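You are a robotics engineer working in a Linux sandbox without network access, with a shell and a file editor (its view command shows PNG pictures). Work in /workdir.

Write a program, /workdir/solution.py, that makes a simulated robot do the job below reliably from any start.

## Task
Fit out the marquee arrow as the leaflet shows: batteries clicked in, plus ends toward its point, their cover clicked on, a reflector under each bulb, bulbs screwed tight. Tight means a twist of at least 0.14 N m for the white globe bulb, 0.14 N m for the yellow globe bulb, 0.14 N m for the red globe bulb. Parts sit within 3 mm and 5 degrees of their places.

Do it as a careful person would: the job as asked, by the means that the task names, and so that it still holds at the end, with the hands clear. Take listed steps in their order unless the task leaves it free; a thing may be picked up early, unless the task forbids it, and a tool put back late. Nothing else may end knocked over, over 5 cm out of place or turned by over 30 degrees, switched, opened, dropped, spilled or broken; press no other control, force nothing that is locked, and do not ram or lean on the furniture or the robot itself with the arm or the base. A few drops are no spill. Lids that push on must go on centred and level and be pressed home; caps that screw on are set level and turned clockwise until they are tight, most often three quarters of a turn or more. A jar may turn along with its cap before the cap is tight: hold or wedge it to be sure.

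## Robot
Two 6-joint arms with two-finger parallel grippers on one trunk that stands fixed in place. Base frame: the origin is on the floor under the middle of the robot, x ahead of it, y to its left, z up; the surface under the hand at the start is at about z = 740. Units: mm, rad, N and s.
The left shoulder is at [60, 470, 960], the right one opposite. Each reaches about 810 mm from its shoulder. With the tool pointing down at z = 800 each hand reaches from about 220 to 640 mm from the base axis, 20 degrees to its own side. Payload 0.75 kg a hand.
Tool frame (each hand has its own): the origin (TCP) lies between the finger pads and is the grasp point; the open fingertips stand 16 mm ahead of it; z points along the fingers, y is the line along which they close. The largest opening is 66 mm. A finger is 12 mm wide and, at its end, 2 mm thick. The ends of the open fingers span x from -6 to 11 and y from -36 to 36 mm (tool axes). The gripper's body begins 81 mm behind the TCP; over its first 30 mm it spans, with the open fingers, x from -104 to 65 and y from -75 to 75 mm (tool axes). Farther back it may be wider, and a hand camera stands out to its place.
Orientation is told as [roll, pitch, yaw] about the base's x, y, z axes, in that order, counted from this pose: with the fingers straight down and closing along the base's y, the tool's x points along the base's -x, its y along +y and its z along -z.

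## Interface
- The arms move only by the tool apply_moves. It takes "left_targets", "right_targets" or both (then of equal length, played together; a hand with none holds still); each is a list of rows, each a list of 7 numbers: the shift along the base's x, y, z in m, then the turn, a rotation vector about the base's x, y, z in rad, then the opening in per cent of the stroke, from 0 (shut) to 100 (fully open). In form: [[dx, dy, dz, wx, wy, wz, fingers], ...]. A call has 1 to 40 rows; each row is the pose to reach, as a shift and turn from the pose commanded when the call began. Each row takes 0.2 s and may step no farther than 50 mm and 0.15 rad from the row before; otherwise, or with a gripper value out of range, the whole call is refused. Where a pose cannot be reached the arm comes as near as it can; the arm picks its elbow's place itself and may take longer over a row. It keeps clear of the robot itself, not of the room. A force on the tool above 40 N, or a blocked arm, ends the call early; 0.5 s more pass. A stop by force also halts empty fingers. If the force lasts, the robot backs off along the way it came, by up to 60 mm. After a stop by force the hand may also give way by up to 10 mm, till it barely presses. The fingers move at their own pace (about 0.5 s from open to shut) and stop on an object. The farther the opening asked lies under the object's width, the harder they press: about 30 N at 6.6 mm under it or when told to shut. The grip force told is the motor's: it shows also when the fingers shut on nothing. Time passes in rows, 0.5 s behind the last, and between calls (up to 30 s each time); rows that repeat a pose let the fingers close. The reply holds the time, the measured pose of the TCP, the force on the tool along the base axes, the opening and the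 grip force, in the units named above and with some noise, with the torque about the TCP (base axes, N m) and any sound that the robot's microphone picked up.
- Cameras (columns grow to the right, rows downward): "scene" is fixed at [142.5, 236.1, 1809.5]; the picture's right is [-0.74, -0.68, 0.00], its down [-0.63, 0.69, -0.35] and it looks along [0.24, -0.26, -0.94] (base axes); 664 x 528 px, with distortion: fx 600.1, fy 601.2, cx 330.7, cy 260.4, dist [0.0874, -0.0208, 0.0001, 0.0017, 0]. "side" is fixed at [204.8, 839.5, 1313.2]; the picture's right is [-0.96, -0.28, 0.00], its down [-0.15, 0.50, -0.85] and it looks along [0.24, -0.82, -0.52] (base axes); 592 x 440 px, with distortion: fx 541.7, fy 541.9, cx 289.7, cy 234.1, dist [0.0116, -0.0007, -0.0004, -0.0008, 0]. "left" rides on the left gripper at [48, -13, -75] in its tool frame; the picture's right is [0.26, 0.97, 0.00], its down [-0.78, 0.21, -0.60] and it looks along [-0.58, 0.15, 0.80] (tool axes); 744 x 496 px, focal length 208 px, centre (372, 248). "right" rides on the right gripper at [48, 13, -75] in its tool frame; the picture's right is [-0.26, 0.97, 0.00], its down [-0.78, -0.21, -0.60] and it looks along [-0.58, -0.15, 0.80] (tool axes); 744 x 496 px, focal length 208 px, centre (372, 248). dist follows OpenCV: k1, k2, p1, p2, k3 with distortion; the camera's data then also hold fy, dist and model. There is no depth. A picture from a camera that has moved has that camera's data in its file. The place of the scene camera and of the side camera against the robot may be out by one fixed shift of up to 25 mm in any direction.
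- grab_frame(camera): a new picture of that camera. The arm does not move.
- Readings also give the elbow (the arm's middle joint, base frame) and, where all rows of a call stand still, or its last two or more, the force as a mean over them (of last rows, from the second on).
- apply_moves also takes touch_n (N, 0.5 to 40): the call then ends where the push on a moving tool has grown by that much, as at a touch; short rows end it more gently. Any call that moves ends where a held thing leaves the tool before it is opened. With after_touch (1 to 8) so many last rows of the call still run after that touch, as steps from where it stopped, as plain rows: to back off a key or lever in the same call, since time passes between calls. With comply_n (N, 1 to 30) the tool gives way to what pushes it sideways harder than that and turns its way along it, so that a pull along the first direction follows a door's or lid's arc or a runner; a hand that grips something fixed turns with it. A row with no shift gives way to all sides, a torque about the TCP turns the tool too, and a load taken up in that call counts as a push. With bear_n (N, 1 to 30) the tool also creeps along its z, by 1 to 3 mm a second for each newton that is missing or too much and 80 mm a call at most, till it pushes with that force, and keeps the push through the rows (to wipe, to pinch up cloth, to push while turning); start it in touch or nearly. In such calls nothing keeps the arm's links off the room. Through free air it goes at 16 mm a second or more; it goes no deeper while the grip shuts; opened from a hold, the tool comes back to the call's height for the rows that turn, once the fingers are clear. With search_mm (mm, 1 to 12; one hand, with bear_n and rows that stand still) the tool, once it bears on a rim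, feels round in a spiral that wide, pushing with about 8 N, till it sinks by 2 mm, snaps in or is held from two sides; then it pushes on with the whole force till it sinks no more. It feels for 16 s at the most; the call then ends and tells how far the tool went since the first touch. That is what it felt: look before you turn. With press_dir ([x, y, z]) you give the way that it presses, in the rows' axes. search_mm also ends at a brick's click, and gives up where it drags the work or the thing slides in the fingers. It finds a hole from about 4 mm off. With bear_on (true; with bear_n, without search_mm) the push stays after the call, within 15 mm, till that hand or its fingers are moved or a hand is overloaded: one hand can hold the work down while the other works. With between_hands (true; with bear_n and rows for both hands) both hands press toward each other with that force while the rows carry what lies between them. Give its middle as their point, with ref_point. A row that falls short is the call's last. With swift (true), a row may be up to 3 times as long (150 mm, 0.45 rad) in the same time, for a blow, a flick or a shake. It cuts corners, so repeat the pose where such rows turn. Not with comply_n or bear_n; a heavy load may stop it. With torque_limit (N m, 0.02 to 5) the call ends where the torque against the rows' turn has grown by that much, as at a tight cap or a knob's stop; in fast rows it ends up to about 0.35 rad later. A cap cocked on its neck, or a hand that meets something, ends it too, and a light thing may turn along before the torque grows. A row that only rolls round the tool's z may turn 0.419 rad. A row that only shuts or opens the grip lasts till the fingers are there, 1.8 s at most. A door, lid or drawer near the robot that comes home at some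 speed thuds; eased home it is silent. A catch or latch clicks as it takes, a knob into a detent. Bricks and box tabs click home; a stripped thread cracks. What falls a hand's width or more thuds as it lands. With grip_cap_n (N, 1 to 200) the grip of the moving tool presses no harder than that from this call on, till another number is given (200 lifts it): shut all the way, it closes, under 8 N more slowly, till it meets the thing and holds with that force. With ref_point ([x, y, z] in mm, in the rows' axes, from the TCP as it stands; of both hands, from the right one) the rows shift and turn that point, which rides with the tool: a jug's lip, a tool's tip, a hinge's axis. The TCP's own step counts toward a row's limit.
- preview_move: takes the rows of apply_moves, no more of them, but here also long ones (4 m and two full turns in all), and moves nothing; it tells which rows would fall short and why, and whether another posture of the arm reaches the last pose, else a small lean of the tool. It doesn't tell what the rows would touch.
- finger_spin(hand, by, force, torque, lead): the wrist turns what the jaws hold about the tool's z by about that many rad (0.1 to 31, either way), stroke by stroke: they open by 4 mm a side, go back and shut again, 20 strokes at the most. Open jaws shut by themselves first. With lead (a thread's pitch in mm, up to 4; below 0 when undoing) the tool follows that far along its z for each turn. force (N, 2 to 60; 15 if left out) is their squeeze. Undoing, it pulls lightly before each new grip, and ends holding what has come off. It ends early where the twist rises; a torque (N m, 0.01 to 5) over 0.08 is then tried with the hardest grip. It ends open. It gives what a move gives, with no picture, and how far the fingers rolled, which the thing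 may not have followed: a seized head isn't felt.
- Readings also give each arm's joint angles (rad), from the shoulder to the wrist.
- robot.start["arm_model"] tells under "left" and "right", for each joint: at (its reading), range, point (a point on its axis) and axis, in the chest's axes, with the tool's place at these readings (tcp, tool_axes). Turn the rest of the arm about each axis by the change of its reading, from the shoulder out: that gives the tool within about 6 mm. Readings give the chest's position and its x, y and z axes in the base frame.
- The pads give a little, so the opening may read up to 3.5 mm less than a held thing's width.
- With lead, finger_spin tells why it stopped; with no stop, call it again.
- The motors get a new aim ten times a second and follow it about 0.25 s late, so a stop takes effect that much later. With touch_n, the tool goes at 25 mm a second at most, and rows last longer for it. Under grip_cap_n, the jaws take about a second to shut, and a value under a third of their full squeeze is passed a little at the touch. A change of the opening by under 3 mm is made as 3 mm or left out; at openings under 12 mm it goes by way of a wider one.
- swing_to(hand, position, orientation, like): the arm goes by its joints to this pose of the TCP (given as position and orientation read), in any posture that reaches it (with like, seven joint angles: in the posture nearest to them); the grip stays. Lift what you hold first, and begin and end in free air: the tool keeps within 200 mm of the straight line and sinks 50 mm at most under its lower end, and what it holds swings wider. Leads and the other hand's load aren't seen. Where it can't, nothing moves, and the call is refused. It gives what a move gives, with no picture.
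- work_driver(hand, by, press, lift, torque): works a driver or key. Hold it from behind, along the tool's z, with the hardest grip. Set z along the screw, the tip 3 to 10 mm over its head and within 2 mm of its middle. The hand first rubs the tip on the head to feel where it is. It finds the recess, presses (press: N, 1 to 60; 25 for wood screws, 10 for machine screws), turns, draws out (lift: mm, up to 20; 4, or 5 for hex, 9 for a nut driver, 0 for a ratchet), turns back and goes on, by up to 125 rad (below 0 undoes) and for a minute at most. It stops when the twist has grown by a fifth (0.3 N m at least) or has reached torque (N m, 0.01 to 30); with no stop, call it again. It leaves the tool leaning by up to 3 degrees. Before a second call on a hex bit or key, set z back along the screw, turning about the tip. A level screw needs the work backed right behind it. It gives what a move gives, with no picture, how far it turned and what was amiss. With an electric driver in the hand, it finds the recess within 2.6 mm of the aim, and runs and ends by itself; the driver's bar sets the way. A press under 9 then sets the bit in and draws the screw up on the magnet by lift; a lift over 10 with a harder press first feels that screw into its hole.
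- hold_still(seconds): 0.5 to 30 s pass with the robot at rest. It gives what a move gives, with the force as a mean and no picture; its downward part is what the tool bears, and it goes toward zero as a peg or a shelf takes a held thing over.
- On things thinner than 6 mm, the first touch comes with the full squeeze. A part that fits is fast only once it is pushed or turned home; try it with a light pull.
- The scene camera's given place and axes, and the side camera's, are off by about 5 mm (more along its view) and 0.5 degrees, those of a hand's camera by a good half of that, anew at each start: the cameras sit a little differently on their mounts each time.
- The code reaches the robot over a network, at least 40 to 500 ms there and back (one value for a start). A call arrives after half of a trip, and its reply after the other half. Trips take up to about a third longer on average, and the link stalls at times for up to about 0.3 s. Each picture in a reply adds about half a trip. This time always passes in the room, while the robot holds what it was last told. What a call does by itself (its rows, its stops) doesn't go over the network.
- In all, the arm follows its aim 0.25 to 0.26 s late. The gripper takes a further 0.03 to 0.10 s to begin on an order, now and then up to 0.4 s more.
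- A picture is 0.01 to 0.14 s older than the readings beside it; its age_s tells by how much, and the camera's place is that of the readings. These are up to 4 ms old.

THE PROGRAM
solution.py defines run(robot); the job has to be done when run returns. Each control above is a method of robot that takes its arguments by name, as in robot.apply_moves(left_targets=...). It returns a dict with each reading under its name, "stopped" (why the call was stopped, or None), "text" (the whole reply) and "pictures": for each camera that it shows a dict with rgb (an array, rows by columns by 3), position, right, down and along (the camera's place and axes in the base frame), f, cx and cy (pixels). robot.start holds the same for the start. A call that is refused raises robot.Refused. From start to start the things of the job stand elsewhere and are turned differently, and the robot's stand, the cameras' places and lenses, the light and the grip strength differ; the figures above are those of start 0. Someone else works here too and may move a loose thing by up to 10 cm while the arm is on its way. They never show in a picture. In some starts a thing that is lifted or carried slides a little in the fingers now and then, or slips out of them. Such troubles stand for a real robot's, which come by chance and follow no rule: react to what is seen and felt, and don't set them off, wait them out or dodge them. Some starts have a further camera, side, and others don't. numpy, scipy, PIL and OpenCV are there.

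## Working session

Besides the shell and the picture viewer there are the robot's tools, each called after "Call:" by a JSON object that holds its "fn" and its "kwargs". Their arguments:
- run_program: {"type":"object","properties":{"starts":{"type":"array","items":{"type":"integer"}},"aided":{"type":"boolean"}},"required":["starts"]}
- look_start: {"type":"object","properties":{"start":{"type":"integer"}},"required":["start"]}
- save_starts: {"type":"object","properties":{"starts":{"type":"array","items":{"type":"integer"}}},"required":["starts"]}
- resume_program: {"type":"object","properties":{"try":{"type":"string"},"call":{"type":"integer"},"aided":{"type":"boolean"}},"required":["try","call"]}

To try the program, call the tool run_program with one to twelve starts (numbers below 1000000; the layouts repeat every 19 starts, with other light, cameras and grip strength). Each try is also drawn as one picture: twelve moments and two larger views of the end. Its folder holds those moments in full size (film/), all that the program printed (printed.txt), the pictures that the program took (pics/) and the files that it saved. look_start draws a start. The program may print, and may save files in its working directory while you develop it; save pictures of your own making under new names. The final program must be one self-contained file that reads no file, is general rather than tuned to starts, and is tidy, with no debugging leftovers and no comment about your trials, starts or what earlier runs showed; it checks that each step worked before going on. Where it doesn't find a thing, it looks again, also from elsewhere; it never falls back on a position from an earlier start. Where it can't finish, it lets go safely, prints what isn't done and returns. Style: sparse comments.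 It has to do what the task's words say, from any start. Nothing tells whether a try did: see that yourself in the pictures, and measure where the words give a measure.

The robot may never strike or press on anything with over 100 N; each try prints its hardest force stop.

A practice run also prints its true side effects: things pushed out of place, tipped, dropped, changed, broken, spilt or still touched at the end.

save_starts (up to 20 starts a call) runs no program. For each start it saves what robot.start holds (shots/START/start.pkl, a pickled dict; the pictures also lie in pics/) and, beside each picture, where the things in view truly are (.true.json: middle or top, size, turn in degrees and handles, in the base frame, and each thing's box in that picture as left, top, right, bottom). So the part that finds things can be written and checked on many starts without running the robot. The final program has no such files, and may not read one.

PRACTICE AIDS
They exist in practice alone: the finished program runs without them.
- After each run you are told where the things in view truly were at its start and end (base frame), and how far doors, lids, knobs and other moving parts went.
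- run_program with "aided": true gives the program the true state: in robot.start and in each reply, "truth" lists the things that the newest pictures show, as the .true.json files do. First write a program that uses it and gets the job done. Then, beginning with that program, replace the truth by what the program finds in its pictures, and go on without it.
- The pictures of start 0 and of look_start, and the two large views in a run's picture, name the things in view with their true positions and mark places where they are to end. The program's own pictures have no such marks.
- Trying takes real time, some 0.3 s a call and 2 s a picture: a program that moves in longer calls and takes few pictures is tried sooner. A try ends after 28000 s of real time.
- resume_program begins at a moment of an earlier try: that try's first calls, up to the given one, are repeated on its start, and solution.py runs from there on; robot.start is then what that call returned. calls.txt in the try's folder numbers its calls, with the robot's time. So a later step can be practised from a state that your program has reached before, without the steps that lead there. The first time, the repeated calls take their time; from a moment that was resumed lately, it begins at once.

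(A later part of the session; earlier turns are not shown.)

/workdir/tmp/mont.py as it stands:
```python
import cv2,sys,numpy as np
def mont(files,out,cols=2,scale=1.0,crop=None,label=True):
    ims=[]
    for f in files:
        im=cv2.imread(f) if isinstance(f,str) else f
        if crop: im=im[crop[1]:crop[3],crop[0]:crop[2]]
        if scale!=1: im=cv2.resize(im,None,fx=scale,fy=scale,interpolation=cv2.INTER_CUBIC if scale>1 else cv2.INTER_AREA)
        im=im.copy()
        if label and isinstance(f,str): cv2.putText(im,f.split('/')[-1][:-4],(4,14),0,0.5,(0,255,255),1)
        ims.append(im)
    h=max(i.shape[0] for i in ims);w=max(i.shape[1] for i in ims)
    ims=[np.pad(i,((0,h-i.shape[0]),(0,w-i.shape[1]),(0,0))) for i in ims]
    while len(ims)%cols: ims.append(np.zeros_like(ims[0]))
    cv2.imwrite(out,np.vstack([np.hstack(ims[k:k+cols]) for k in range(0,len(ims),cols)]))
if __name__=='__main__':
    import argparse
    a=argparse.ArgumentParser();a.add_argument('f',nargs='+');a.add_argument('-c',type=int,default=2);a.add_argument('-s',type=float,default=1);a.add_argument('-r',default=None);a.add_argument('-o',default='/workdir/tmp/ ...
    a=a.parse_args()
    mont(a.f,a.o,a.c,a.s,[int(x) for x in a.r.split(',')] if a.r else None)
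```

```bash
cd /workdir; ls; wc -l src/*.py dev/*.py; cat build.py; cat src/a_core.py
```

```text
build.py
dev
pics
py
runs
shots
solution.py
src
start0
tmp
   320 src/a_core.py
   239 src/b_see.py
    84 src/c_cal.py
   124 src/d_parts.py
    23 dev/an1.py
    41 dev/an10.py
    47 dev/an11.py
    25 dev/an12.py
    19 dev/an2.py
    21 dev/an3.py
    27 dev/an4.py
    47 dev/an5.py
    44 dev/an6.py
    16 dev/an7.py
    19 dev/an8.py
    21 dev/an9.py
    20 dev/cam.py
    24 dev/common.py
   767 dev/cur.py
    64 dev/dims.py
    22 dev/e1.py
     7 dev/e2.py
    25 dev/e3.py
    25 dev/e4.py
    23 dev/e5.py
    55 dev/edge.py
    62 dev/harness.py
    20 dev/jl.py
    34 dev/kin.py
    20 dev/off.py
    18 dev/plot.py
    29 dev/t_cal.py
  2332 total
"""python3 build.py            -> final solution.py
python3 build.py exp.py [resume_dir call] -> dev solution (dev/cur.py + harness + experiment)"""
import sys,glob,shutil
src=''.join(open(f).read() for f in sorted(glob.glob('/workdir/src/*.py')))
open('/workdir/dev/cur.py','w').write(src)
if len(sys.argv)==1:
    open('/workdir/solution.py','w').write(src)
elif sys.argv[1]!='-':
    exp=open(sys.argv[1]).read()
    res=sys.argv[2:] 
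    open('/workdir/solution.py','w').write(f'''import sys
sys.path.insert(0,'/workdir/dev')
from cur import *
import cur, harness
from harness import checkpoint, restore, truth, P
RESUME={res!r}
{exp}
def run(robot):
    harness.launch(robot, main, RESUME)
''')
"""Fits out the marquee arrow: batteries, cover, reflectors, bulbs."""
import copy
import math
from functools import cached_property

import cv2
import numpy as np
from scipy.optimize import least_squares
from scipy.spatial.transform import Rotation

cv2.setNumThreads(1)

TABLE = 740.0
UP = np.array([0.0, 0.0, 1.0])
DOWNWARD = np.diag([-1.0, 1.0, -1.0])
STROKE = 66.0


class Trouble(Exception):
    """A step did not work."""


# ---------------------------------------------------------------- geometry

def vec(*values):
    return np.array(values, float)


def norm(v):
    return float(np.linalg.norm(v))


def unit(v):
    return v / (np.linalg.norm(v, axis=-1, keepdims=True) + 1e-12)


def rot(v):
    return cv2.Rodrigues(np.asarray(v, float))[0]


def rotvec(R):
    return Rotation.from_matrix(R).as_rotvec()


def rot_y(a):
    c, s = math.cos(a), math.sin(a)
    return np.array([[c, 0, s], [0, 1, 0], [-s, 0, c]])


def rot_z(a):
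    c, s = math.cos(a), math.sin(a)
    return np.array([[c, -s, 0], [s, c, 0], [0, 0, 1]])


def wrap(a):
    return (a + math.pi) % (2 * math.pi) - math.pi


def heading(v):
    return math.atan2(v[1], v[0])


def angle(a, b):
    return math.acos(np.clip(unit(a) @ unit(b), -1, 1))


def turn_onto(a, b):
    """The least rotation that takes direction a to direction b."""
    return rot(unit(np.cross(a, b)) * angle(a, b))


class Pose:
    def __init__(self, p, R=None):
        self.p = np.array(p, float)
        self.R = np.eye(3) if R is None else R

    def __mul__(self, other):
        return Pose(self.p + self.R @ other.p, self.R @ other.R)

    def __call__(self, points):
        return np.asarray(points, float) @ self.R.T + self.p

    @property
    def inv(self):
        return Pose(-self.R.T @ self.p, self.R.T)

    @property
    def yaw(self):
        return heading(self.R[:, 0])

    def shifted(self, d):
        return Pose(self.p + d, self.R)

    def nudged(self, x):
        return Pose(self.p + x[:3], rot(x[3:]) @ self.R)

    def minus(self, other):
        return np.r_[self.p - other.p, rotvec(self.R @ other.R.T)]


def flat(x, y, yaw, z=TABLE):
    return Pose([x, y, z], rot_z(yaw))


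def pointing(p, yaw, lean=0.0):
    """Tool pose, fingers down, that leans toward its yaw about the closing line."""
    return Pose(p, rot_z(yaw) @ rot_y(-lean) @ DOWNWARD)


# -------------------------------------------------------------------- arms

class Chain:
    """Kinematics of one arm. Errors: 6 joint zeros, 3 shifts, 2 tilts, 3 lengths."""

    def __init__(self, model, chest, errors=np.zeros(14)):
        self.model, self.chest = model, chest
        points = np.array(model['point'])
        upper = points[3] - points[1]
        hand = np.array(model['tcp']) - points[5]
        side = model['axis'][0][2]
        self.signs = vec(side, 1, 1, side, 1, side)
        self.bend = math.atan2(norm(upper[:2]), upper[2]) - model['at'][1]
        self.lengths = vec(norm(upper), norm(points[5] - points[3]), norm(hand)) + errors[11:]
        self.zeros = errors[:6]
        self.base = Pose(chest + points[1] + errors[6:9], rot(np.r_[errors[9:11], 0]))
        self.limits = np.delete(model['range'], 2, 0)

    def frames(self, q):
        q = q + self.zeros
        waist = self.base.R @ rot_z(q[0])
        elbow = self.base.p + self.lengths[0] * (waist @ rot_y(q[1] + self.bend))[:, 2]
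        forearm = waist @ rot_y(q[1] + q[2]) @ rot_z(q[3])
        wrist = elbow + self.lengths[1] * forearm[:, 2]
        R = forearm @ rot_y(q[4]) @ rot_z(q[5])
        points = [self.base.p, self.base.p, elbow, wrist, wrist, wrist]
        axes = [waist[:, 2], waist[:, 1], waist[:, 1], forearm[:, 2], forearm[:, 1], R[:, 2]]
        return Pose(wrist + self.lengths[2] * R[:, 2], R), np.array(points), np.array(axes)

    def pose(self, q):
        return self.frames(q)[0]

    def jacobian(self, q):
        tool, points, axes = self.frames(q)
        return np.vstack([np.cross(axes, tool.p - points).T, axes.T])

    def span(self, tool):
        return norm(tool.p - self.lengths[2] * tool.R[:, 2] - self.base.p)

    def joints(self, tool):
        """Elbow-up joint angles; out of reach the arm is stretched toward the pose."""
        tool = self.base.inv * tool
        a, b, c = self.lengths
        w = tool.p - c * tool.R[:, 2]
        d = min(norm(w), a + b - 1e-6)
        q0 = heading(w)
        inner = math.acos(np.clip((a * a + d * d - b * b) / (2 * a * d), -1, 1))
        q1 = math.atan2(norm(w[:2]), w[2]) - inner - self.bend
        q2 = math.acos(np.clip((d * d - a * a - b * b) / (2 * a * b), -1, 1)) + self.bend
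        M = (rot_z(q0) @ rot_y(q1 + q2)).T @ tool.R
        wrist = heading(M[:, 2]), math.acos(np.clip(M[2, 2], -1, 1)), math.atan2(M[2, 1], -M[2, 0])
        return vec(q0, q1, q2, *wrist) - self.zeros


class Arm:
    """Moves one arm in calibrated space and makes up for its joints' friction."""

    STIFFNESS = vec(150, 235, 235, 20, 20, 10)
    NOISE = vec(1.2, 2.0, 2.5, 4.0, 3.5, 4.0) * 1e-3
    SPAN = 594.0

    def __init__(self, robot, name):
        start = robot.start
        self.robot, self.name = robot, name
        self.side = 1 if name == 'left' else -1
        self.nominal = self.chain = Chain(start['arm_model'][name], np.array(start['chest position']))
        along = unit(vec(-0.5766, 0.1528 * self.side, 0.8026))
        right = unit(np.cross(np.cross(along, [0.256 * self.side, 0.9667, 0]), along))
        self.nominal_mount = self.mount = Pose([48.2, -12.75 * self.side, -75.0],
                                               np.c_[right, np.cross(along, right), along])
        self.opening = STROKE
        self.read(start)
        self.command = Pose(self.nominal.pose(self.q).p, DOWNWARD)
        self.aim = self.nominal.joints(self.command)
        self.bias, self.play = self.aim - self.q, vec(5.5, 12.5, 8.5, 2, 1.5, 3) * 1e-3
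        self.doubt = np.tile(np.diag([0.01, 0.002]) ** 2, (6, 1, 1))
        self.lost = False

    @property
    def tool(self):
        return self.chain.pose(self.q)

    def read(self, reply):
        def get(key):
            return np.array(reply[f'{self.name}_{key}'], float)

        turn = Rotation.from_euler('xyz', get('orientation')).as_matrix()
        self.q = self.nominal.joints(Pose(get('position'), turn @ DOWNWARD))
        self.width = float(get('width'))
        self.force, self.torque = get('wrist_force'), get('torque')
        self.reply = reply

    def reaches(self, tool, margin=0.0):
        if self.chain.span(tool) > self.SPAN - margin:
            return False
        q = self.chain.joints(tool)
        inside = (q > self.chain.limits[:, 0] + 0.1) & (q < self.chain.limits[:, 1] - 0.1)
        return bool(inside.all() and q[4] > 0.3 and abs(q[3]) < 1.5)

    def line(self, q, goal, pace=45.0):
        """Joint rows of an eased straight move from the joints q."""
        start, end = self.chain.pose(q), self.chain.joints(goal)
        change = goal.minus(start)
        lean = np.cross(start.R[:, 2], goal.R[:, 2])
        lean = unit(lean) * angle(start.R[:, 2], goal.R[:, 2])
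        steps = max(norm(change[:3]) / pace, norm(change[3:]) / 0.14, np.abs(end - q).max() / 0.2)
        count = int(1.3 * steps) + 2
        rows = []
        for t in np.linspace(0, 1, count + 1)[1:]:
            s = t + 0.3 * t * t * (1 - t) * 3 - 0.3 * t * (1 - t) ** 2
            row = self.chain.joints(Pose(start.p + s * change[:3], rot(s * lean) @ start.R))
            row[5] = q[5] + s * (end[5] - q[5])
            rows.append(row)
        return rows

    def aims(self, rows):
        """Motor aims that lead each joint through its friction; and each joint's last way."""
        aims, last, aim, way = [], self.q, self.aim, np.zeros(6)
        for row in rows:
            moving = np.abs(row - last) > 7e-4
            way = np.where(moving, np.sign(row - last), way)
            aim = np.where(moving, row + self.bias + way * self.play, aim)
            last = np.where(moving, row, last)
            aims.append(aim)
        return aims, way

    def strain(self, q, force):
        return self.chain.jacobian(q)[:3].T @ force / 1000 / self.STIFFNESS

    def send(self, aims, openings=None, **options):
        """Plays motor aims, split to the robot's limits; returns why it stopped, if it did."""
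        openings = np.broadcast_to(self.opening if openings is None else openings, len(aims))
        rows, last = [], self.aim
        for aim, opening in zip(aims, openings):
            step = self.nominal.pose(aim).minus(self.nominal.pose(last))
            parts = int(max(norm(step[:3]) / 48, norm(step[3:]) / 0.145)) + 1
            rows += [(last + (aim - last) * (k + 1) / parts, opening) for k in range(parts)]
            last = aim
        while rows:
            targets = []
            for aim, opening in rows[:40]:
                change = self.nominal.pose(aim).minus(self.command)
                if norm(change[3:]) > 2.9:
                    break
                targets.append([*(change[:3] / 1000), *change[3:], 100 * opening / STROKE])
            reply = self.robot.apply_moves(**{self.name + '_targets': targets}, **options)
            self.aim, self.opening = rows[len(targets) - 1]
            self.command = self.nominal.pose(self.aim)
            rows = rows[len(targets):]
            self.read(reply)
            if reply['stopped']:
                self.resync()
                return reply['stopped']
        return None

    def resync(self):
        """Guesses the robot's commanded pose after the robot itself has changed it."""
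        self.aim, self.lost = self.q + self.bias, True
        self.command = self.nominal.pose(self.aim)

    def follow(self, rows, openings=None, free=True, **options):
        """Moves through joint rows; in free air it also learns the joints' sag and friction."""
        before = self.q
        aims, way = self.aims(rows)
        stopped = self.send(aims, openings, **options)
        if free and not stopped:
            self.learn(way, np.abs(np.array(rows) - before).max(0))
        return stopped

    def learn(self, way, travel):
        if self.lost:
            self.aim, self.lost = self.q + self.bias + way * self.play, False
            self.command = self.nominal.pose(self.aim)
            self.doubt[:, 0, 0] += (2 * self.NOISE + self.play * (way == 0)) ** 2
            return
        self.doubt[:, 0, 0] += (0.25 * self.NOISE) ** 2 + (0.012 * min(travel[:5].max(), 0.4)) ** 2
        for k in np.flatnonzero(way):
            h = vec(1, way[k])
            gain = self.doubt[k] @ h / (h @ self.doubt[k] @ h + self.NOISE[k] ** 2)
            surprise = self.aim[k] - self.q[k] - self.bias[k] - way[k] * self.play[k]
            self.bias[k] += gain[0] * surprise
            self.play[k] = max(0, self.play[k] + gain[1] * surprise)
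            self.doubt[k] -= np.outer(gain, h @ self.doubt[k])

    def move(self, *goals, opening=None, pace=45.0, free=True, **options):
        rows = [self.q]
        for goal in goals:
            rows += self.line(rows[-1], goal, pace)
        return self.follow(rows[1:], opening, free, **options)

    def settle(self, goal, within=0.6, tries=4):
        """Corrects the pose until the tool is within so many mm of the goal."""
        for _ in range(tries):
            error = self.tool.minus(goal)
            if norm(error[:3]) + 40 * norm(error[3:]) < within + 0.15:
                break
            stopped = self.move(goal, pace=12.0)
            if stopped:
                return stopped
        return None

    def grip(self, opening, **options):
        return self.send([self.aim] * 2, np.clip(opening, 0, STROKE), **options)

    def look(self):
        picture = self.robot.grab_frame(camera=self.name)['pictures'][self.name]
        view = View(picture)
        self.q = view.q = self.nominal.joints(view.pose * self.nominal_mount.inv)
        view.arm, view.width = self, self.width
        view.pose = self.tool * self.mount
        return view
```

```bash
cd /workdir; cat src/b_see.py src/c_cal.py
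```

```text
# ----------------------------------------------------------------- cameras

FINGER_EDGES = np.array([[[-2.8, 0.33, 12.55], [-23.94, 6.14, -45.87]],
                         [[8.1, 2.52, 15.19], [14.56, 16.15, -16.82]],
                         [[7.0, 0.12, 15.86], [0.52, 0.0, 15.6]],
                         [[-19.12, 7.75, -60.96], [-19.16, 7.74, -69.96]],
                         [[18.63, 27.05, -60.08], [18.54, 27.14, -66.04]]])
FINGER_HULLS = [[[8, 0, 16], [8, 2.4, 16], [-1.6, 0, 16], [-1.6, 2.4, 16], [18.8, 5.5, -38],
                 [18.8, 25, -38], [-26.5, 6.5, -53], [-26.5, 27, -53], [-24, 7, -59], [18, 7, -59]],
                [[x, y, z] for y in (6, 28) for x, z in
                 ((19, -37), (24.5, -43), (26.5, -49), (26, -54.5), (23, -58.5), (18.6, -60), (0, -50))],
                [[x, y, z] for x in (-19.2, 18.7) for y in (7.6, 27.2) for z in (-57, -72)]]

FEATURES = {'red': (1, -2, 1), 'green': (-1, 2, -1), 'blue': (-1, 0, 1),
            'bright': (0.3, 0.4, 0.3), 'dark': (-0.3, -0.4, -0.3)}


def strength(rgb, feature):
    """A colour, or a step in colour, as a number; the feature 'any' counts every difference."""
    if feature == 'any':
        colour = rgb - rgb.mean(-1, keepdims=True)
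        return np.sqrt((rgb ** 2).mean(-1) + 4 * (colour ** 2).sum(-1))
    return rgb @ np.float32(FEATURES[feature])


def sample(image, uv):
    uv = np.asarray(uv, np.float32)
    shape = uv.shape[:-1]
    if not uv.size:
        return np.zeros(shape + image.shape[2:], image.dtype)
    uv = uv.reshape(-1, shape[-1] if len(shape) > 1 else 1, 2)
    values = cv2.remap(image, uv[..., 0], uv[..., 1], cv2.INTER_LINEAR, borderMode=cv2.BORDER_REPLICATE)
    return values.reshape(shape + image.shape[2:])


class View:
    """One picture with its camera."""

    def __init__(self, picture):
        self.rgb = picture['rgb'].astype(np.float32)
        self.focal = vec(picture['f'], picture.get('fy', picture['f']))
        self.centre = vec(picture['cx'] - 0.5, picture['cy'])
        self.dist = picture.get('dist')
        u, _, v = np.linalg.svd(np.c_[picture['right'], picture['down'], picture['along']])
        self.pose = Pose(picture['position'], u @ v)
        self.arm = None

    def project(self, points, pose=None):
        pose = pose or self.pose
        local = (np.asarray(points, float) - pose.p) @ pose.R
        xy = local[..., :2] / np.maximum(local[..., 2:], 1.0)
        if self.dist is not None:
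            k1, k2, p1, p2, k3 = self.dist
            x, y = xy[..., 0], xy[..., 1]
            r = np.minimum(x * x + y * y, 2)
            g = 1 + r * (k1 + r * (k2 + r * k3))
            xy = np.stack([x * g + 2 * p1 * x * y + p2 * (r + 2 * x * x),
                           y * g + 2 * p2 * x * y + p1 * (r + 2 * y * y)], -1)
        return np.clip(xy * self.focal + self.centre, -9999, 9999)

    @cached_property
    def hidden(self):
        """Pixels at the picture's border or behind the fingers."""
        mask = np.ones(self.rgb.shape[:2], np.uint8)
        mask[3:-3, 3:-3] = 0
        if self.arm:
            mask[465:] = 1
            for side in (1, -1):
                for hull in FINGER_HULLS:
                    points = (np.array(hull) + [0, self.width / 2, 0]) * [1, side, 1]
                    uv = self.project(points, self.arm.mount).round().astype(np.int32)
                    cv2.fillConvexPoly(mask, cv2.convexHull(uv), 1)
        return cv2.dilate(mask, np.ones((5, 5), np.uint8))

    def sees(self, points):
        return sample(self.hidden, self.project(points)) == 0

    @cached_property
    def gradients(self):
        smooth = cv2.GaussianBlur(self.rgb, (0, 0), 1.1)
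        return [cv2.Sobel(smooth, -1, *order, ksize=1) for order in ((1, 0), (0, 1))]

    def edginess(self, points, tangents, outward, feature):
        """How much each point lies on such an edge, from -1 to 1; 0 where it is hidden."""
        uv = self.project(points)
        normals = unit(self.project(points + 0.1 * tangents) - uv)[..., ::-1] * [1, -1]
        normals *= np.sign(((self.project(points + 0.1 * outward) - uv) * normals).sum(-1, keepdims=True))
        across, down = (sample(gradient, uv) for gradient in self.gradients)
        fall = strength(-across * normals[..., :1] - down * normals[..., 1:], feature)
        slant = strength(across * normals[..., 1:] - down * normals[..., :1], feature)
        return np.tanh((fall - np.abs(slant)) / 16) * (sample(self.hidden, uv) == 0)


# ------------------------------------------------------------ edge fitting

def segment(a, b, outward, count, feature):
    """Edge points: (places, tangents, outward directions, the feature that is higher inside)."""
    a, b = np.asarray(a, float), np.asarray(b, float)
    places = a + np.linspace(0, 1, count)[:, None] * (b - a)
    return places, np.tile(unit(b - a), (count, 1)), np.tile(outward, (count, 1)).astype(float), feature


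def arc(centre, radius, angles, feature, outward=1.0, upward=0.0):
    radial = np.c_[np.cos(angles), np.sin(angles), np.zeros(len(angles))]
    return centre + radius * radial, np.cross(UP, radial), outward * radial + upward * UP, feature


def search_edges(view, feature, uv, normals, reach):
    """The strongest falling step of a feature along each normal: offset and strength."""
    steps = np.arange(-reach - 1, reach + 1.01, 0.5)
    along = normals[:, ::-1] * [1, -1]
    line = uv[:, None] + steps[:, None] * normals[:, None]
    profile = sum(sample(view.rgb, line + k * along[:, None]) for k in (-1, 0, 1)) / 3
    slope = strength(cv2.GaussianBlur(profile[:, :-2] - profile[:, 2:], (5, 1), 1.0), feature)
    steps = steps[1:-1]
    best = np.argmax((slope * (1 - 0.5 * (steps / reach) ** 2))[:, 1:-1], 1) + 1
    a, b, c = (slope[np.arange(len(best)), best + k] for k in (-1, 0, 1))
    offset = steps[best] + 0.5 * np.clip(0.5 * (a - c) / np.minimum(a - 2 * b + c, -1e-6), -1, 1)
    return offset, b * ((b >= a) & (b >= c))


class Fit:
    """A model's pose from its edges in some pictures, held near a prior pose by spread."""

    def __init__(self, views, model, prior, spread, reaches=(8, 5, 3, 2), start=None, masked=True):
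        self.pose, self.score, self.count, self.info = start or prior, 0.0, 0, np.zeros((6, 6))
        spread = np.asarray(spread, float)
        self.stiffness = np.linalg.inv(spread) if spread.ndim == 2 else np.diag(1 / spread ** 2)
        for reach in reaches:
            edges = [self.measure(view, model, reach, masked) for view in views]
            self.total = sum(total for _, total in edges)
            found = [(view, points) for view, (points, _) in zip(views, edges) if len(points)]
            if sum(len(points) for _, points in found) < 6:
                self.score, self.count = 0.0, 0
                return
            for scale in (reach / 2, reach / 4, max(reach / 6, 0.35)):
                misfit = self.step(found, prior, scale)
            self.count = int((np.abs(misfit) < 0.8).sum())
            self.score = self.count / self.total

    def measure(self, view, model, reach, masked):
        """Rows of model place, picture place and picture normal; and how many were looked for."""
        found, total = [np.zeros((0, 7))], 0
        for places, tangents, outward, feature in model(self.pose.inv(view.pose.p)):
            world = self.pose(places)
            uv = view.project(world)
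            along = unit(view.project(self.pose(places + 0.1 * tangents)) - uv)
            normals = along[:, ::-1] * [1, -1]
            normals *= np.sign(((view.project(self.pose(places + 0.1 * outward)) - uv) * normals).sum(1))[:, None]
            seen = view.sees(world) if masked else ((uv > 4) & (uv < vec(*view.rgb.shape[1::-1]) - 5)).all(1)
            if not seen.any():
                continue
            total += int(seen.sum())
            places, uv, normals = places[seen], uv[seen], normals[seen]
            offset, steepness = search_edges(view, feature, uv, normals, reach)
            targets = uv + offset[:, None] * normals
            good = steepness > 4
            if masked:
                good &= sample(view.hidden, targets) == 0
            found.append(np.c_[places, targets, normals][good])
        return np.vstack(found), total

    def step(self, found, prior, scale):
        misfit, J = [], []
        for view, points in found:
            world, targets, normals = self.pose(points[:, :3]), points[:, 3:5], points[:, 5:]
            uv = view.project(world)
            slopes = np.stack([((view.project(world + 0.01 * e) - uv) * normals).sum(1) for e in np.eye(3)], 1) / 0.01
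            misfit.append(((uv - targets) * normals).sum(1))
            J.append(np.c_[slopes, np.cross(world - self.pose.p, slopes)])
        misfit, J = np.concatenate(misfit), np.vstack(J)
        weights = 1 / (1 + (misfit / scale) ** 2) ** 2 / max(0.6, scale) ** 2
        self.info = J.T @ (weights[:, None] * J)
        pull = J.T @ (weights * misfit) + self.stiffness @ self.pose.minus(prior)
        change = -np.linalg.solve(self.info + self.stiffness, pull)
        self.pose = self.pose.nudged(change)
        return misfit + J @ change

    @property
    def doubt(self):
        return np.sqrt(np.diag(np.linalg.inv(self.info + self.stiffness)))


def finger_model(width):
    outward = [[-1, 0, 0], [1, 1, 0], [0, 0, 1], [-1, 0, 0], [1, 1, 0]]
    edges = []
    for side in (vec(1, 1, 1), vec(1, -1, 1)):
        for ends, out, count in zip(FINGER_EDGES + [0, width / 2, 0], outward, (14, 12, 4, 6, 4)):
            edges.append(segment(*(ends * side), side * out, count, 'dark'))
    return lambda eye: edges


# --------------------------------------------------------------- the arrow

OUTLINE = np.array([[-190, -46.9], [15.2, -46.9], [15.2, -114.75], [190, 0],
                    [15.2, 114.75], [15.2, 46.9], [-190, 46.9]])
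ARROW_FOOT, WALL, WALL_TOP, FLOOR = TABLE + 2, 2.7, 19.9, 3.3
SOCKETS = np.array([[-67.9, 0, 0], [2.15, 0, 0], [56.2, 44.95, 0], [56.2, -44.95, 0], [112.2, 0, 0]])
SOCKET_RADIUS, SOCKET_TOP = 9.35, 21.8
HOLDER = vec(-138, 0, 0)
SLOT_PITCH = 18.2


def walls():
    for a, b in zip(OUTLINE, np.roll(OUTLINE, -1, 0)):
        along = unit(np.r_[b - a, 0])
        yield np.r_[a, 0], np.r_[b, 0], along, np.cross(along, UP)


def tube_edges(eye, foot, radius, height, feature, count=9):
    """Outline of an upright cylinder."""
    facing = heading(eye - foot)
    half = math.acos(min(1, radius / norm((eye - foot)[:2])))
    return [arc(foot, radius, facing + half * np.linspace(-0.85, 0.85, count), feature),
            arc(foot + height * UP, radius, facing + math.pi + (math.pi - half) * np.linspace(-0.9, 0.9, count), feature)]


def arrow_model(bare=range(5)):
    """Outline of the red walls and of the sockets that are still bare."""
    def edges(eye):
        parts = []
        for a, b, along, out in walls():
            ahead = (eye - a) @ out
            a, b, count = a + 6 * along, b - 6 * along, int(norm(b - a) / 6)
            outer = UP * (0 if ahead > 0 else WALL_TOP)
            inner = UP * (FLOOR if ahead < -WALL else WALL_TOP) - WALL * out
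            parts += [segment(a + outer, b + outer, out, count, 'red'), segment(a + inner, b + inner, -out, count, 'red')]
        for k in bare:
            parts += tube_edges(eye, SOCKETS[k] + FLOOR * UP, SOCKET_RADIUS, SOCKET_TOP - FLOOR, 'dark', 6)
        return merged(parts)
    return edges


def merged(parts):
    features = sorted({part[3] for part in parts})
    return [(*(np.vstack([part[k] for part in parts if part[3] == feature]) for k in range(3)), feature)
            for feature in features]


# ------------------------------------------------------------- calibration

class Calibration:
    """Estimates an arm's joint zeros and its camera's mount from views of the arrow and the fingers."""

    SPREAD = np.r_[0.02, 0.015, 0.015, 0.04, 0.03, 0.06, 3, 3, 3, 0.004, 0.004, 1, 1, 1, 3, 3, 3, 0.004, 0.004, 0.004]
    SCATTER = vec(0.3, 0.3, 0.3, 0.0012, 0.0012, 0.0012)

    def __init__(self, arms, arrow):
        self.arms, self.guess = arms, vec(*arrow.p[:2], arrow.yaw)
        self.spread = np.r_[np.tile(self.SPREAD, len(arms)), 20, 20, 0.03]
        self.x = np.zeros(len(self.spread))
        self.cov = np.eye(len(self.x))
        self.sightings, self.fingers = [], []

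    def unpack(self, x, arm):
        k = len(self.SPREAD) * self.arms.index(arm)
        errors = (x * self.spread)[k:k + len(self.SPREAD)]
        return Chain(arm.nominal.model, arm.nominal.chest, errors[:14]), arm.nominal_mount.nudged(errors[14:])

    def arrow(self, x):
        return flat(*(self.guess + (x * self.spread)[-3:]), ARROW_FOOT)

    def misfits(self, x):
        parts = {arm: self.unpack(x, arm) for arm in self.arms}
        rows = []
        for arm, q, seen, weight in self.sightings:
            chain, mount = parts[arm]
            rows.append(weight @ seen.minus((chain.pose(q) * mount).inv * self.arrow(x)))
        for arm, seen, weight in self.fingers:
            rows.append(weight @ seen.minus(parts[arm][1].inv))
        return np.concatenate([row / (1 + row @ row / 60) ** 0.25 for row in rows] + [x])

    def weight(self, fit, camera, scatter):
        """The fitted pose in the camera's frame, and the weight of an error in it."""
        turn = np.kron(np.eye(2), camera.R.T)
        cov = turn @ np.linalg.inv(fit.info + 1e-6 * np.eye(6)) @ turn.T
        seen = camera.inv * fit.pose
        lever = np.eye(6)
        lever[:3, 3:] = np.cross(np.eye(3), seen.p).T
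        cov += lever @ np.diag(scatter ** 2) @ lever.T
        return seen, np.linalg.inv(np.linalg.cholesky(cov))

    def solve(self):
        result = least_squares(self.misfits, self.x, method='lm', xtol=1e-4, ftol=1e-4)
        self.x, self.cov = result.x, np.linalg.inv(result.jac.T @ result.jac)
        for arm in self.arms:
            arm.chain, arm.mount = self.unpack(self.x, arm)

    def add_fingers(self, view):
        arm = view.arm
        own = copy.copy(view)
        own.pose = arm.mount
        fit = Fit([own], finger_model(view.width), Pose([0, 0, 0]), [3, 3, 3, 0.005, 0.005, 0.005],
                  (22, 14, 8, 4, 2), masked=False)
        if fit.score > 0.6:
            self.fingers.append((arm, *self.weight(fit, arm.mount, self.SCATTER / 2)))
            self.solve()
        return fit.score > 0.6

    def add_arrow(self, view):
        def expected(x):
            chain, mount = self.unpack(x, view.arm)
            return view.pose * (chain.pose(view.q) * mount).inv * self.arrow(x)

        view.pose = view.arm.chain.pose(view.q) * view.arm.mount
        prior = expected(self.x)
        J = np.array([expected(self.x + 0.01 * e).minus(prior) for e in np.eye(len(self.x))]).T / 0.01
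        cov = 2 * J @ self.cov @ J.T + np.diag((4 * self.SCATTER) ** 2)
        draws = np.random.default_rng(0).multivariate_normal(np.zeros(6), cov, 3000)
        middle = np.vstack([segment(a, b, out, 12, '')[0] - out * WALL / 2 + UP * 12 for a, b, _, out in walls()])
        turned = np.einsum('nij,kj->nki', Rotation.from_rotvec(draws[:, 3:]).as_matrix() @ prior.R, middle)
        redness = cv2.GaussianBlur(np.clip(strength(view.rgb, 'red'), 0, 50) * (view.hidden == 0), (0, 0), 2.0)
        scores = sample(redness, view.project(turned + prior.p + draws[:, None, :3])).sum(1)
        fits = [Fit([view], arrow_model(), prior, cov, (12, 8, 5, 3, 2), prior.nudged(draws[k]))
                for k in np.argsort(-scores)[:5]]
        fit = max(fits, key=lambda f: f.count)
        good = fit.score > 0.6 and fit.count > 80
        if good:
            self.sightings.append((view.arm, view.q, *self.weight(fit, view.pose, self.SCATTER)))
            self.solve()
        return good
```

```bash
cd /workdir; cat src/d_parts.py dev/harness.py dev/common.py dev/off.py
```

```text
# --------------------------------------------------------------- the parts
# Frames: battery, z to its plus end from its middle; bulb, z away from its base from the
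# globe's middle; reflector and cover, z up from the foot, the cover's x along its handle.

GLOBE, BULB_LENGTH = 20.0, 38.0
ROUND = np.linspace(0, 2 * math.pi, 36, endpoint=False)


def flanks(eye, radius, low, high, count, feature):
    """The two straight outlines of a cylinder along z, and the angles that face the eye."""
    facing, half = heading(eye), math.acos(min(1, radius / max(norm(eye[:2]), 1e-6)))
    radials = [rot_z(facing + side * half)[:, 0] for side in (1, -1)]
    lines = [segment(radius * r + low * UP, radius * r + high * UP, r, count, feature) for r in radials]
    return lines, facing + half * np.linspace(-0.75, 0.75, 7)


def battery_model(eye):
    green, facing = flanks(eye, 6.8, -22, 6, 10, 'green')
    white, _ = flanks(eye, 6.9, 11, 21, 4, 'any')
    ends = [arc(z * UP, 6.9, facing, feature, 0, up)
            for z, feature, up in ((8.2, 'green', 1), (-25, 'green', -1), (23.5, 'any', 1))]
    return merged(green + white + ends)


def reflector_model(eye):
    return merged([arc(16 * UP, 24.1, ROUND, 'blue'), arc(3 * UP, 10, ROUND[::2], 'blue', -1)])


def cover_model(eye):
    parts = []
    for s in (1, -1):
        z = 0 if s * eye[0] > 32.5 else 8.4
        parts += [segment([32.5 * s, -25, z], [32.5 * s, 25, z], [s, 0, 0], 14, 'dark'),
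                  segment([-28, 28.3 * s, 8.4], [28, 28.3 * s, 8.4], [0, s, 0], 14, 'any')]
        if s * eye[0] > 23:
            parts.append(segment([15 * s, -4, 19.6], [15 * s, 4, 19.6], [s, 0, 0], 4, 'bright'))
        if s * eye[1] > 13:
            parts.append(segment([-13, 5.1 * s, 19.6], [13, 5.1 * s, 19.6], [0, s, 0], 8, 'bright'))
    return merged(parts)


def clear_of_globe(points, eye):
    """Which points the eye sees past a globe at the origin."""
    rays = unit(points - eye)
    depth = -(rays @ eye)
    return (np.linalg.norm(np.cross(rays, eye), axis=-1) > GLOBE + 0.5) | (np.linalg.norm(points - eye, axis=-1) < depth)


def globe_model(eye):
    d = norm(eye)
    radius = GLOBE * math.sqrt(max(0.01, 1 - (GLOBE / d) ** 2))
    places, tangents, outward, feature = arc(UP * GLOBE ** 2 / d, radius, ROUND, 'any')
    R = turn_onto(UP, eye).T
    return [(places @ R, tangents @ R, outward @ R, feature)]


def bulb_model(eye):
    (places, tangents, outward, _), = globe_model(eye)
    bare = -outward[:, 2] < 0.8 * norm(unit(eye)[:2]) + 1.5 * max(0, unit(eye)[2] - 0.75)
    neck, facing = flanks(eye, 8.9, -19.5, -24, 4, 'any')
    base, _ = flanks(eye, 5.8, -26.5, -34, 5, 'any')
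    stem = merged(neck + base + [arc(-24.7 * UP, 8.9, facing, 'any', 0, -1)])[0]
    seen = clear_of_globe(stem[0], eye)
    return merged([(places[bare], tangents[bare], outward[bare], 'any'), (*(part[seen] for part in stem[:3]), 'any')])


def locate(views, model, prior, radius, spread, turns=(0.0,)):
    """The best fit of a model that lies within radius of a pose, at the same height."""
    steps = np.arange(-radius, radius + 0.1, 1.25)
    shifts = np.array([[x, y, 0] for x in steps for y in steps if math.hypot(x, y) <= radius + 0.1])
    candidates = []
    for turn in turns:
        pose = prior.nudged(vec(0, 0, 0, 0, 0, turn))
        scores = 0
        for view in views:
            for places, tangents, outward, feature in model(pose.inv(view.pose.p)):
                scores += view.edginess(pose(places) + shifts[:, None], tangents @ pose.R.T, outward @ pose.R.T, feature).sum(1)
        candidates += [(scores[k], pose.shifted(shifts[k])) for k in np.argsort(-scores)[:2]]
    candidates.sort(key=lambda c: -c[0])
    fits = [Fit(views, model, pose, spread, (4, 3, 2, 2)) for _, pose in candidates[:3]]
    return max(fits, key=lambda fit: fit.count)


def bulb_axis(views, centre, near=UP, within=math.pi):
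    """The direction from a bulb's base to its globe that best explains the pictures."""
    k = np.arange(4000) + 0.5
    z = 1 - 2 * k / len(k)
    axes = np.c_[np.sqrt(1 - z * z)[:, None] * np.c_[np.cos(2.39996 * k), np.sin(2.39996 * k)], z]
    axes = axes[axes @ near >= math.cos(within)][:, None]
    outline = np.array([(depth, side * radius) for side in (1, -1) for depth, radius in
                        ((20, 8.9), (22, 8.9), (24, 8.9), (27, 5.8), (29.5, 5.8), (32, 5.8), (34, 5.8))])
    neck = np.array([(depth, side) for depth in (19, 21.5, 24) for side in (-6, -2, 2, 6)])
    base = np.array([(depth, side) for depth in (28, 31, 34, 37) for side in (-3, 0, 3)])
    scores = 0
    for view in views:
        eye = view.pose.p - centre
        ring = centre + 0.7 * globe_model(eye)[0][0]
        if not view.sees(ring).any():
            continue
        own = np.median(sample(view.rgb, view.project(ring[view.sees(ring)])), 0) + 8
        sideways = unit(np.cross(axes, eye))

        def at(spots):
            points = sideways * spots[:, 1:] - axes * spots[:, :1]
            beside = np.linalg.norm(np.cross(unit(points - eye), eye), axis=-1) > GLOBE + 0.7
            seen = view.sees(centre + points) & clear_of_globe(points, eye)
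            return centre + points, seen & beside, seen & ~beside

        def alike(points):
            colours = sample(view.rgb, view.project(points)) + 8
            hue = np.linalg.norm(unit(colours) - unit(own), axis=-1)
            shade = np.minimum(np.log(colours.sum(-1) / own.sum()), 0)
            return np.exp(-(hue / 0.12) ** 2 - (shade / 0.4) ** 2)

        points, beside, before = at(outline)
        scores += ((view.edginess(points, axes, sideways, 'any') - 0.3) * (beside | before)).sum(1)
        points, beside, _ = at(neck)
        scores += ((alike(points) - 0.5) * beside).sum(1)
        points, beside, before = at(base)
        ribs = np.abs(view.edginess(points, sideways, axes, 'bright'))
        scores += ((0.5 - alike(points)) * before + (ribs - 0.25) * (beside | before)).sum(1)
    return axes[np.argmax(scores), 0], float(np.max(scores))
import pickle,cv2,numpy as np,time,traceback,io,os,glob,sys,shutil
np.set_printoptions(linewidth=200,suppress=True,precision=2)
H=None
def P(*a):
    s=' '.join(('%.3g'%x if abs(x)<100 else '%.1f'%x) if isinstance(x,float) else str(x) for x in a)
    with open('trace.txt','a') as f: f.write('[%d] %s\n'%(H.n,s))
def pack(r):
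    r=dict(r)
    if r.get('pictures'):
        r['pictures']={c:dict(p,rgb=cv2.imencode('.png',np.ascontiguousarray(p['rgb']),[cv2.IMWRITE_PNG_COMPRESSION,1])[1].tobytes()) for c,p in r['pictures'].items()}
    return r
def unpack(r):
    r=dict(r)
    if r.get('pictures'):
        r['pictures']={c:dict(p,rgb=cv2.imdecode(np.frombuffer(p['rgb'],np.uint8),1)) for c,p in r['pictures'].items()}
    return r
class Proxy:
    def __init__(s,robot,n=0):
        s.real=robot;s.start=robot.start;s.Refused=robot.Refused;s.n=n;s.truth=robot.start.get('truth')
        s.f=open('log.pkl','wb');s.put(dict(n=n,name='start',kw={},r=pack(robot.start)))
    def put(s,e): pickle.dump(e,s.f);s.f.flush()
    def __getattr__(s,name):
        if name.startswith('__'): raise AttributeError(name)
        def call(**kw):
            r=getattr(s.real,name)(**kw);s.n+=1
            if r.get('truth') is not None: s.truth=r['truth']
            s.put(dict(n=s.n,name=name,kw=kw,r=pack(r)))
            if r.get('stopped'): P('stopped:',r['stopped'])
            for line in r.get('text','').split('\n'):
                if line and not line.startswith(('left','right','chest','time_s','stops so far')) and name!='grab_frame' and not (r.get('stopped') and r['stopped'] in line): P('  >',line[:260])
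            return r
        return call
def truth(name=''):
    T=H.truth['things'] if isinstance(H.truth,dict) else H.truth
    return [t for t in T if name in t['name']]
class Pk(pickle.Pickler):
    def persistent_id(s,o): return 'robot' if isinstance(o,Proxy) else None
class Un(pickle.Unpickler):
    def persistent_load(s,i): return H
def checkpoint(obj,label=''):
    os.makedirs('ck',exist_ok=True)
    with open('ck/%d.pkl'%H.n,'wb') as f: Pk(f).dump(obj)
    P('checkpoint',label)
def restore(path=None):
    return Un(open(path or H.resume,'rb')).load()
def launch(robot,main,resume):
    global H
    H=Proxy(robot,int(resume[1]) if resume else 0)
    H.__dict__['resume']='/workdir/runs/%s/ck/%s.pkl'%tuple(resume[:2]) if resume else None
    shutil.copy('/workdir/dev/cur.py','cur.py.txt')
    t=time.time()
    try: main(H)
    except Exception:
        P(traceback.format_exc());print(traceback.format_exc()[-1500:])
    P('end; real %.0f s cpu %.0f s'%(time.time()-t,time.process_time()))
def load(run):
    L=[]
    with open('/workdir/runs/%s/log.pkl'%run,'rb') as f:
        while True:
            try: L.append(pickle.load(f))
            except EOFError: break
    return {e['n']:e for e in L}
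def park(arm):
    arm.move(pointing([270,540*arm.side,1000],0.2*arm.side))
def calibrate(arm,cal):
    A=cal.arrow(cal.x); S=arm.chain.base.p
    good=0
    for k,(u,v,z,yaw,lean,roll) in enumerate([(0,0,900,0,0.3,0),(60,-30,860,0.9,0.1,0.15),(-70,20,850,-0.9,0.15,-0.15),(0,40,830,0.3,0.55,0.2),(40,0,830,-0.5,0.4,-0.3),(-30,-30,820,0,0,0)]):
        p=A([u,v,0]);p[2]=z;out=unit((p-S)*[1,1,0]);az=heading(out)
        while True:
            T=pointing(p,az+yaw,lean);T=Pose(T.p,rot(out*roll)@T.R)
            if arm.reaches(T,5):break
            p=p-10*out
        arm.move(T);v=arm.look()
        f=cal.add_fingers(v) if k<3 else None
        P(arm.name,k,T.p,f,cal.add_arrow(v))
def state(arm,goal=None):
    return ' '.join(['p',str(arm.tool.p.round(1)),'F',str(arm.force),'w',str(arm.width)]+(['err',str((arm.tool.minus(goal)*[1,1,1,1e3,1e3,1e3]).round(1))] if goal else []))
LEVEL=[8,8,1.5,.01,.01,.1]
def local(view,frame):
    v=copy.copy(view);v.pose=frame.inv*view.pose;return v
def snap(robot,*cams):
    for c in cams: robot.grab_frame(camera=c)
def push(arm,force,rows=3,**kw):
    aims=[arm.aim+arm.strain(arm.q,force)*t for t in np.linspace(0,1,rows+1)[1:]]
    return arm.send(aims,**kw)
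import sys;sys.path.insert(0,'/workdir/dev');sys.path.insert(0,'/workdir/tmp')
from cur import *
import cur
from harness import load,unpack,Un
from mont import mont
np.set_printoptions(linewidth=220,suppress=True,precision=2)
class Fake:
    def __init__(s,L): s.start=unpack(L[min(L)]['r']);s.L=L
    def grab_frame(s,camera): return unpack(s.L[s.n]['r'])
def hand_view(fake,arm,n):
    k=max(k for k in fake.L if k<n and arm.name+'_position' in fake.L[k]['r']);arm.read(fake.L[k]['r']);fake.n=n;arm.robot=fake
    return arm.look()
def pics(L,cam): return [n for n,e in L.items() if e['name']=='grab_frame' and e['kw']['camera']==cam]
def bgr(v): return v.rgb[...,::-1].clip(0,255).astype(np.uint8).copy()
def draw(v,model,pose,im=None,s=1,col=(0,255,0)):
    if im is None: im=cv2.resize(bgr(v),None,fx=s,fy=s,interpolation=cv2.INTER_CUBIC)
    for places,*_ in model(pose.inv(v.pose.p)):
        for uv in v.project(pose(places)): cv2.circle(im,tuple((((uv+.5)*s-.5)*8).round().astype(int)),6,col,-1,cv2.LINE_AA,3)
    return im
def ck(run,n): return Un(open(f'/workdir/runs/{run}/ck/{n}.pkl','rb')).load()
```

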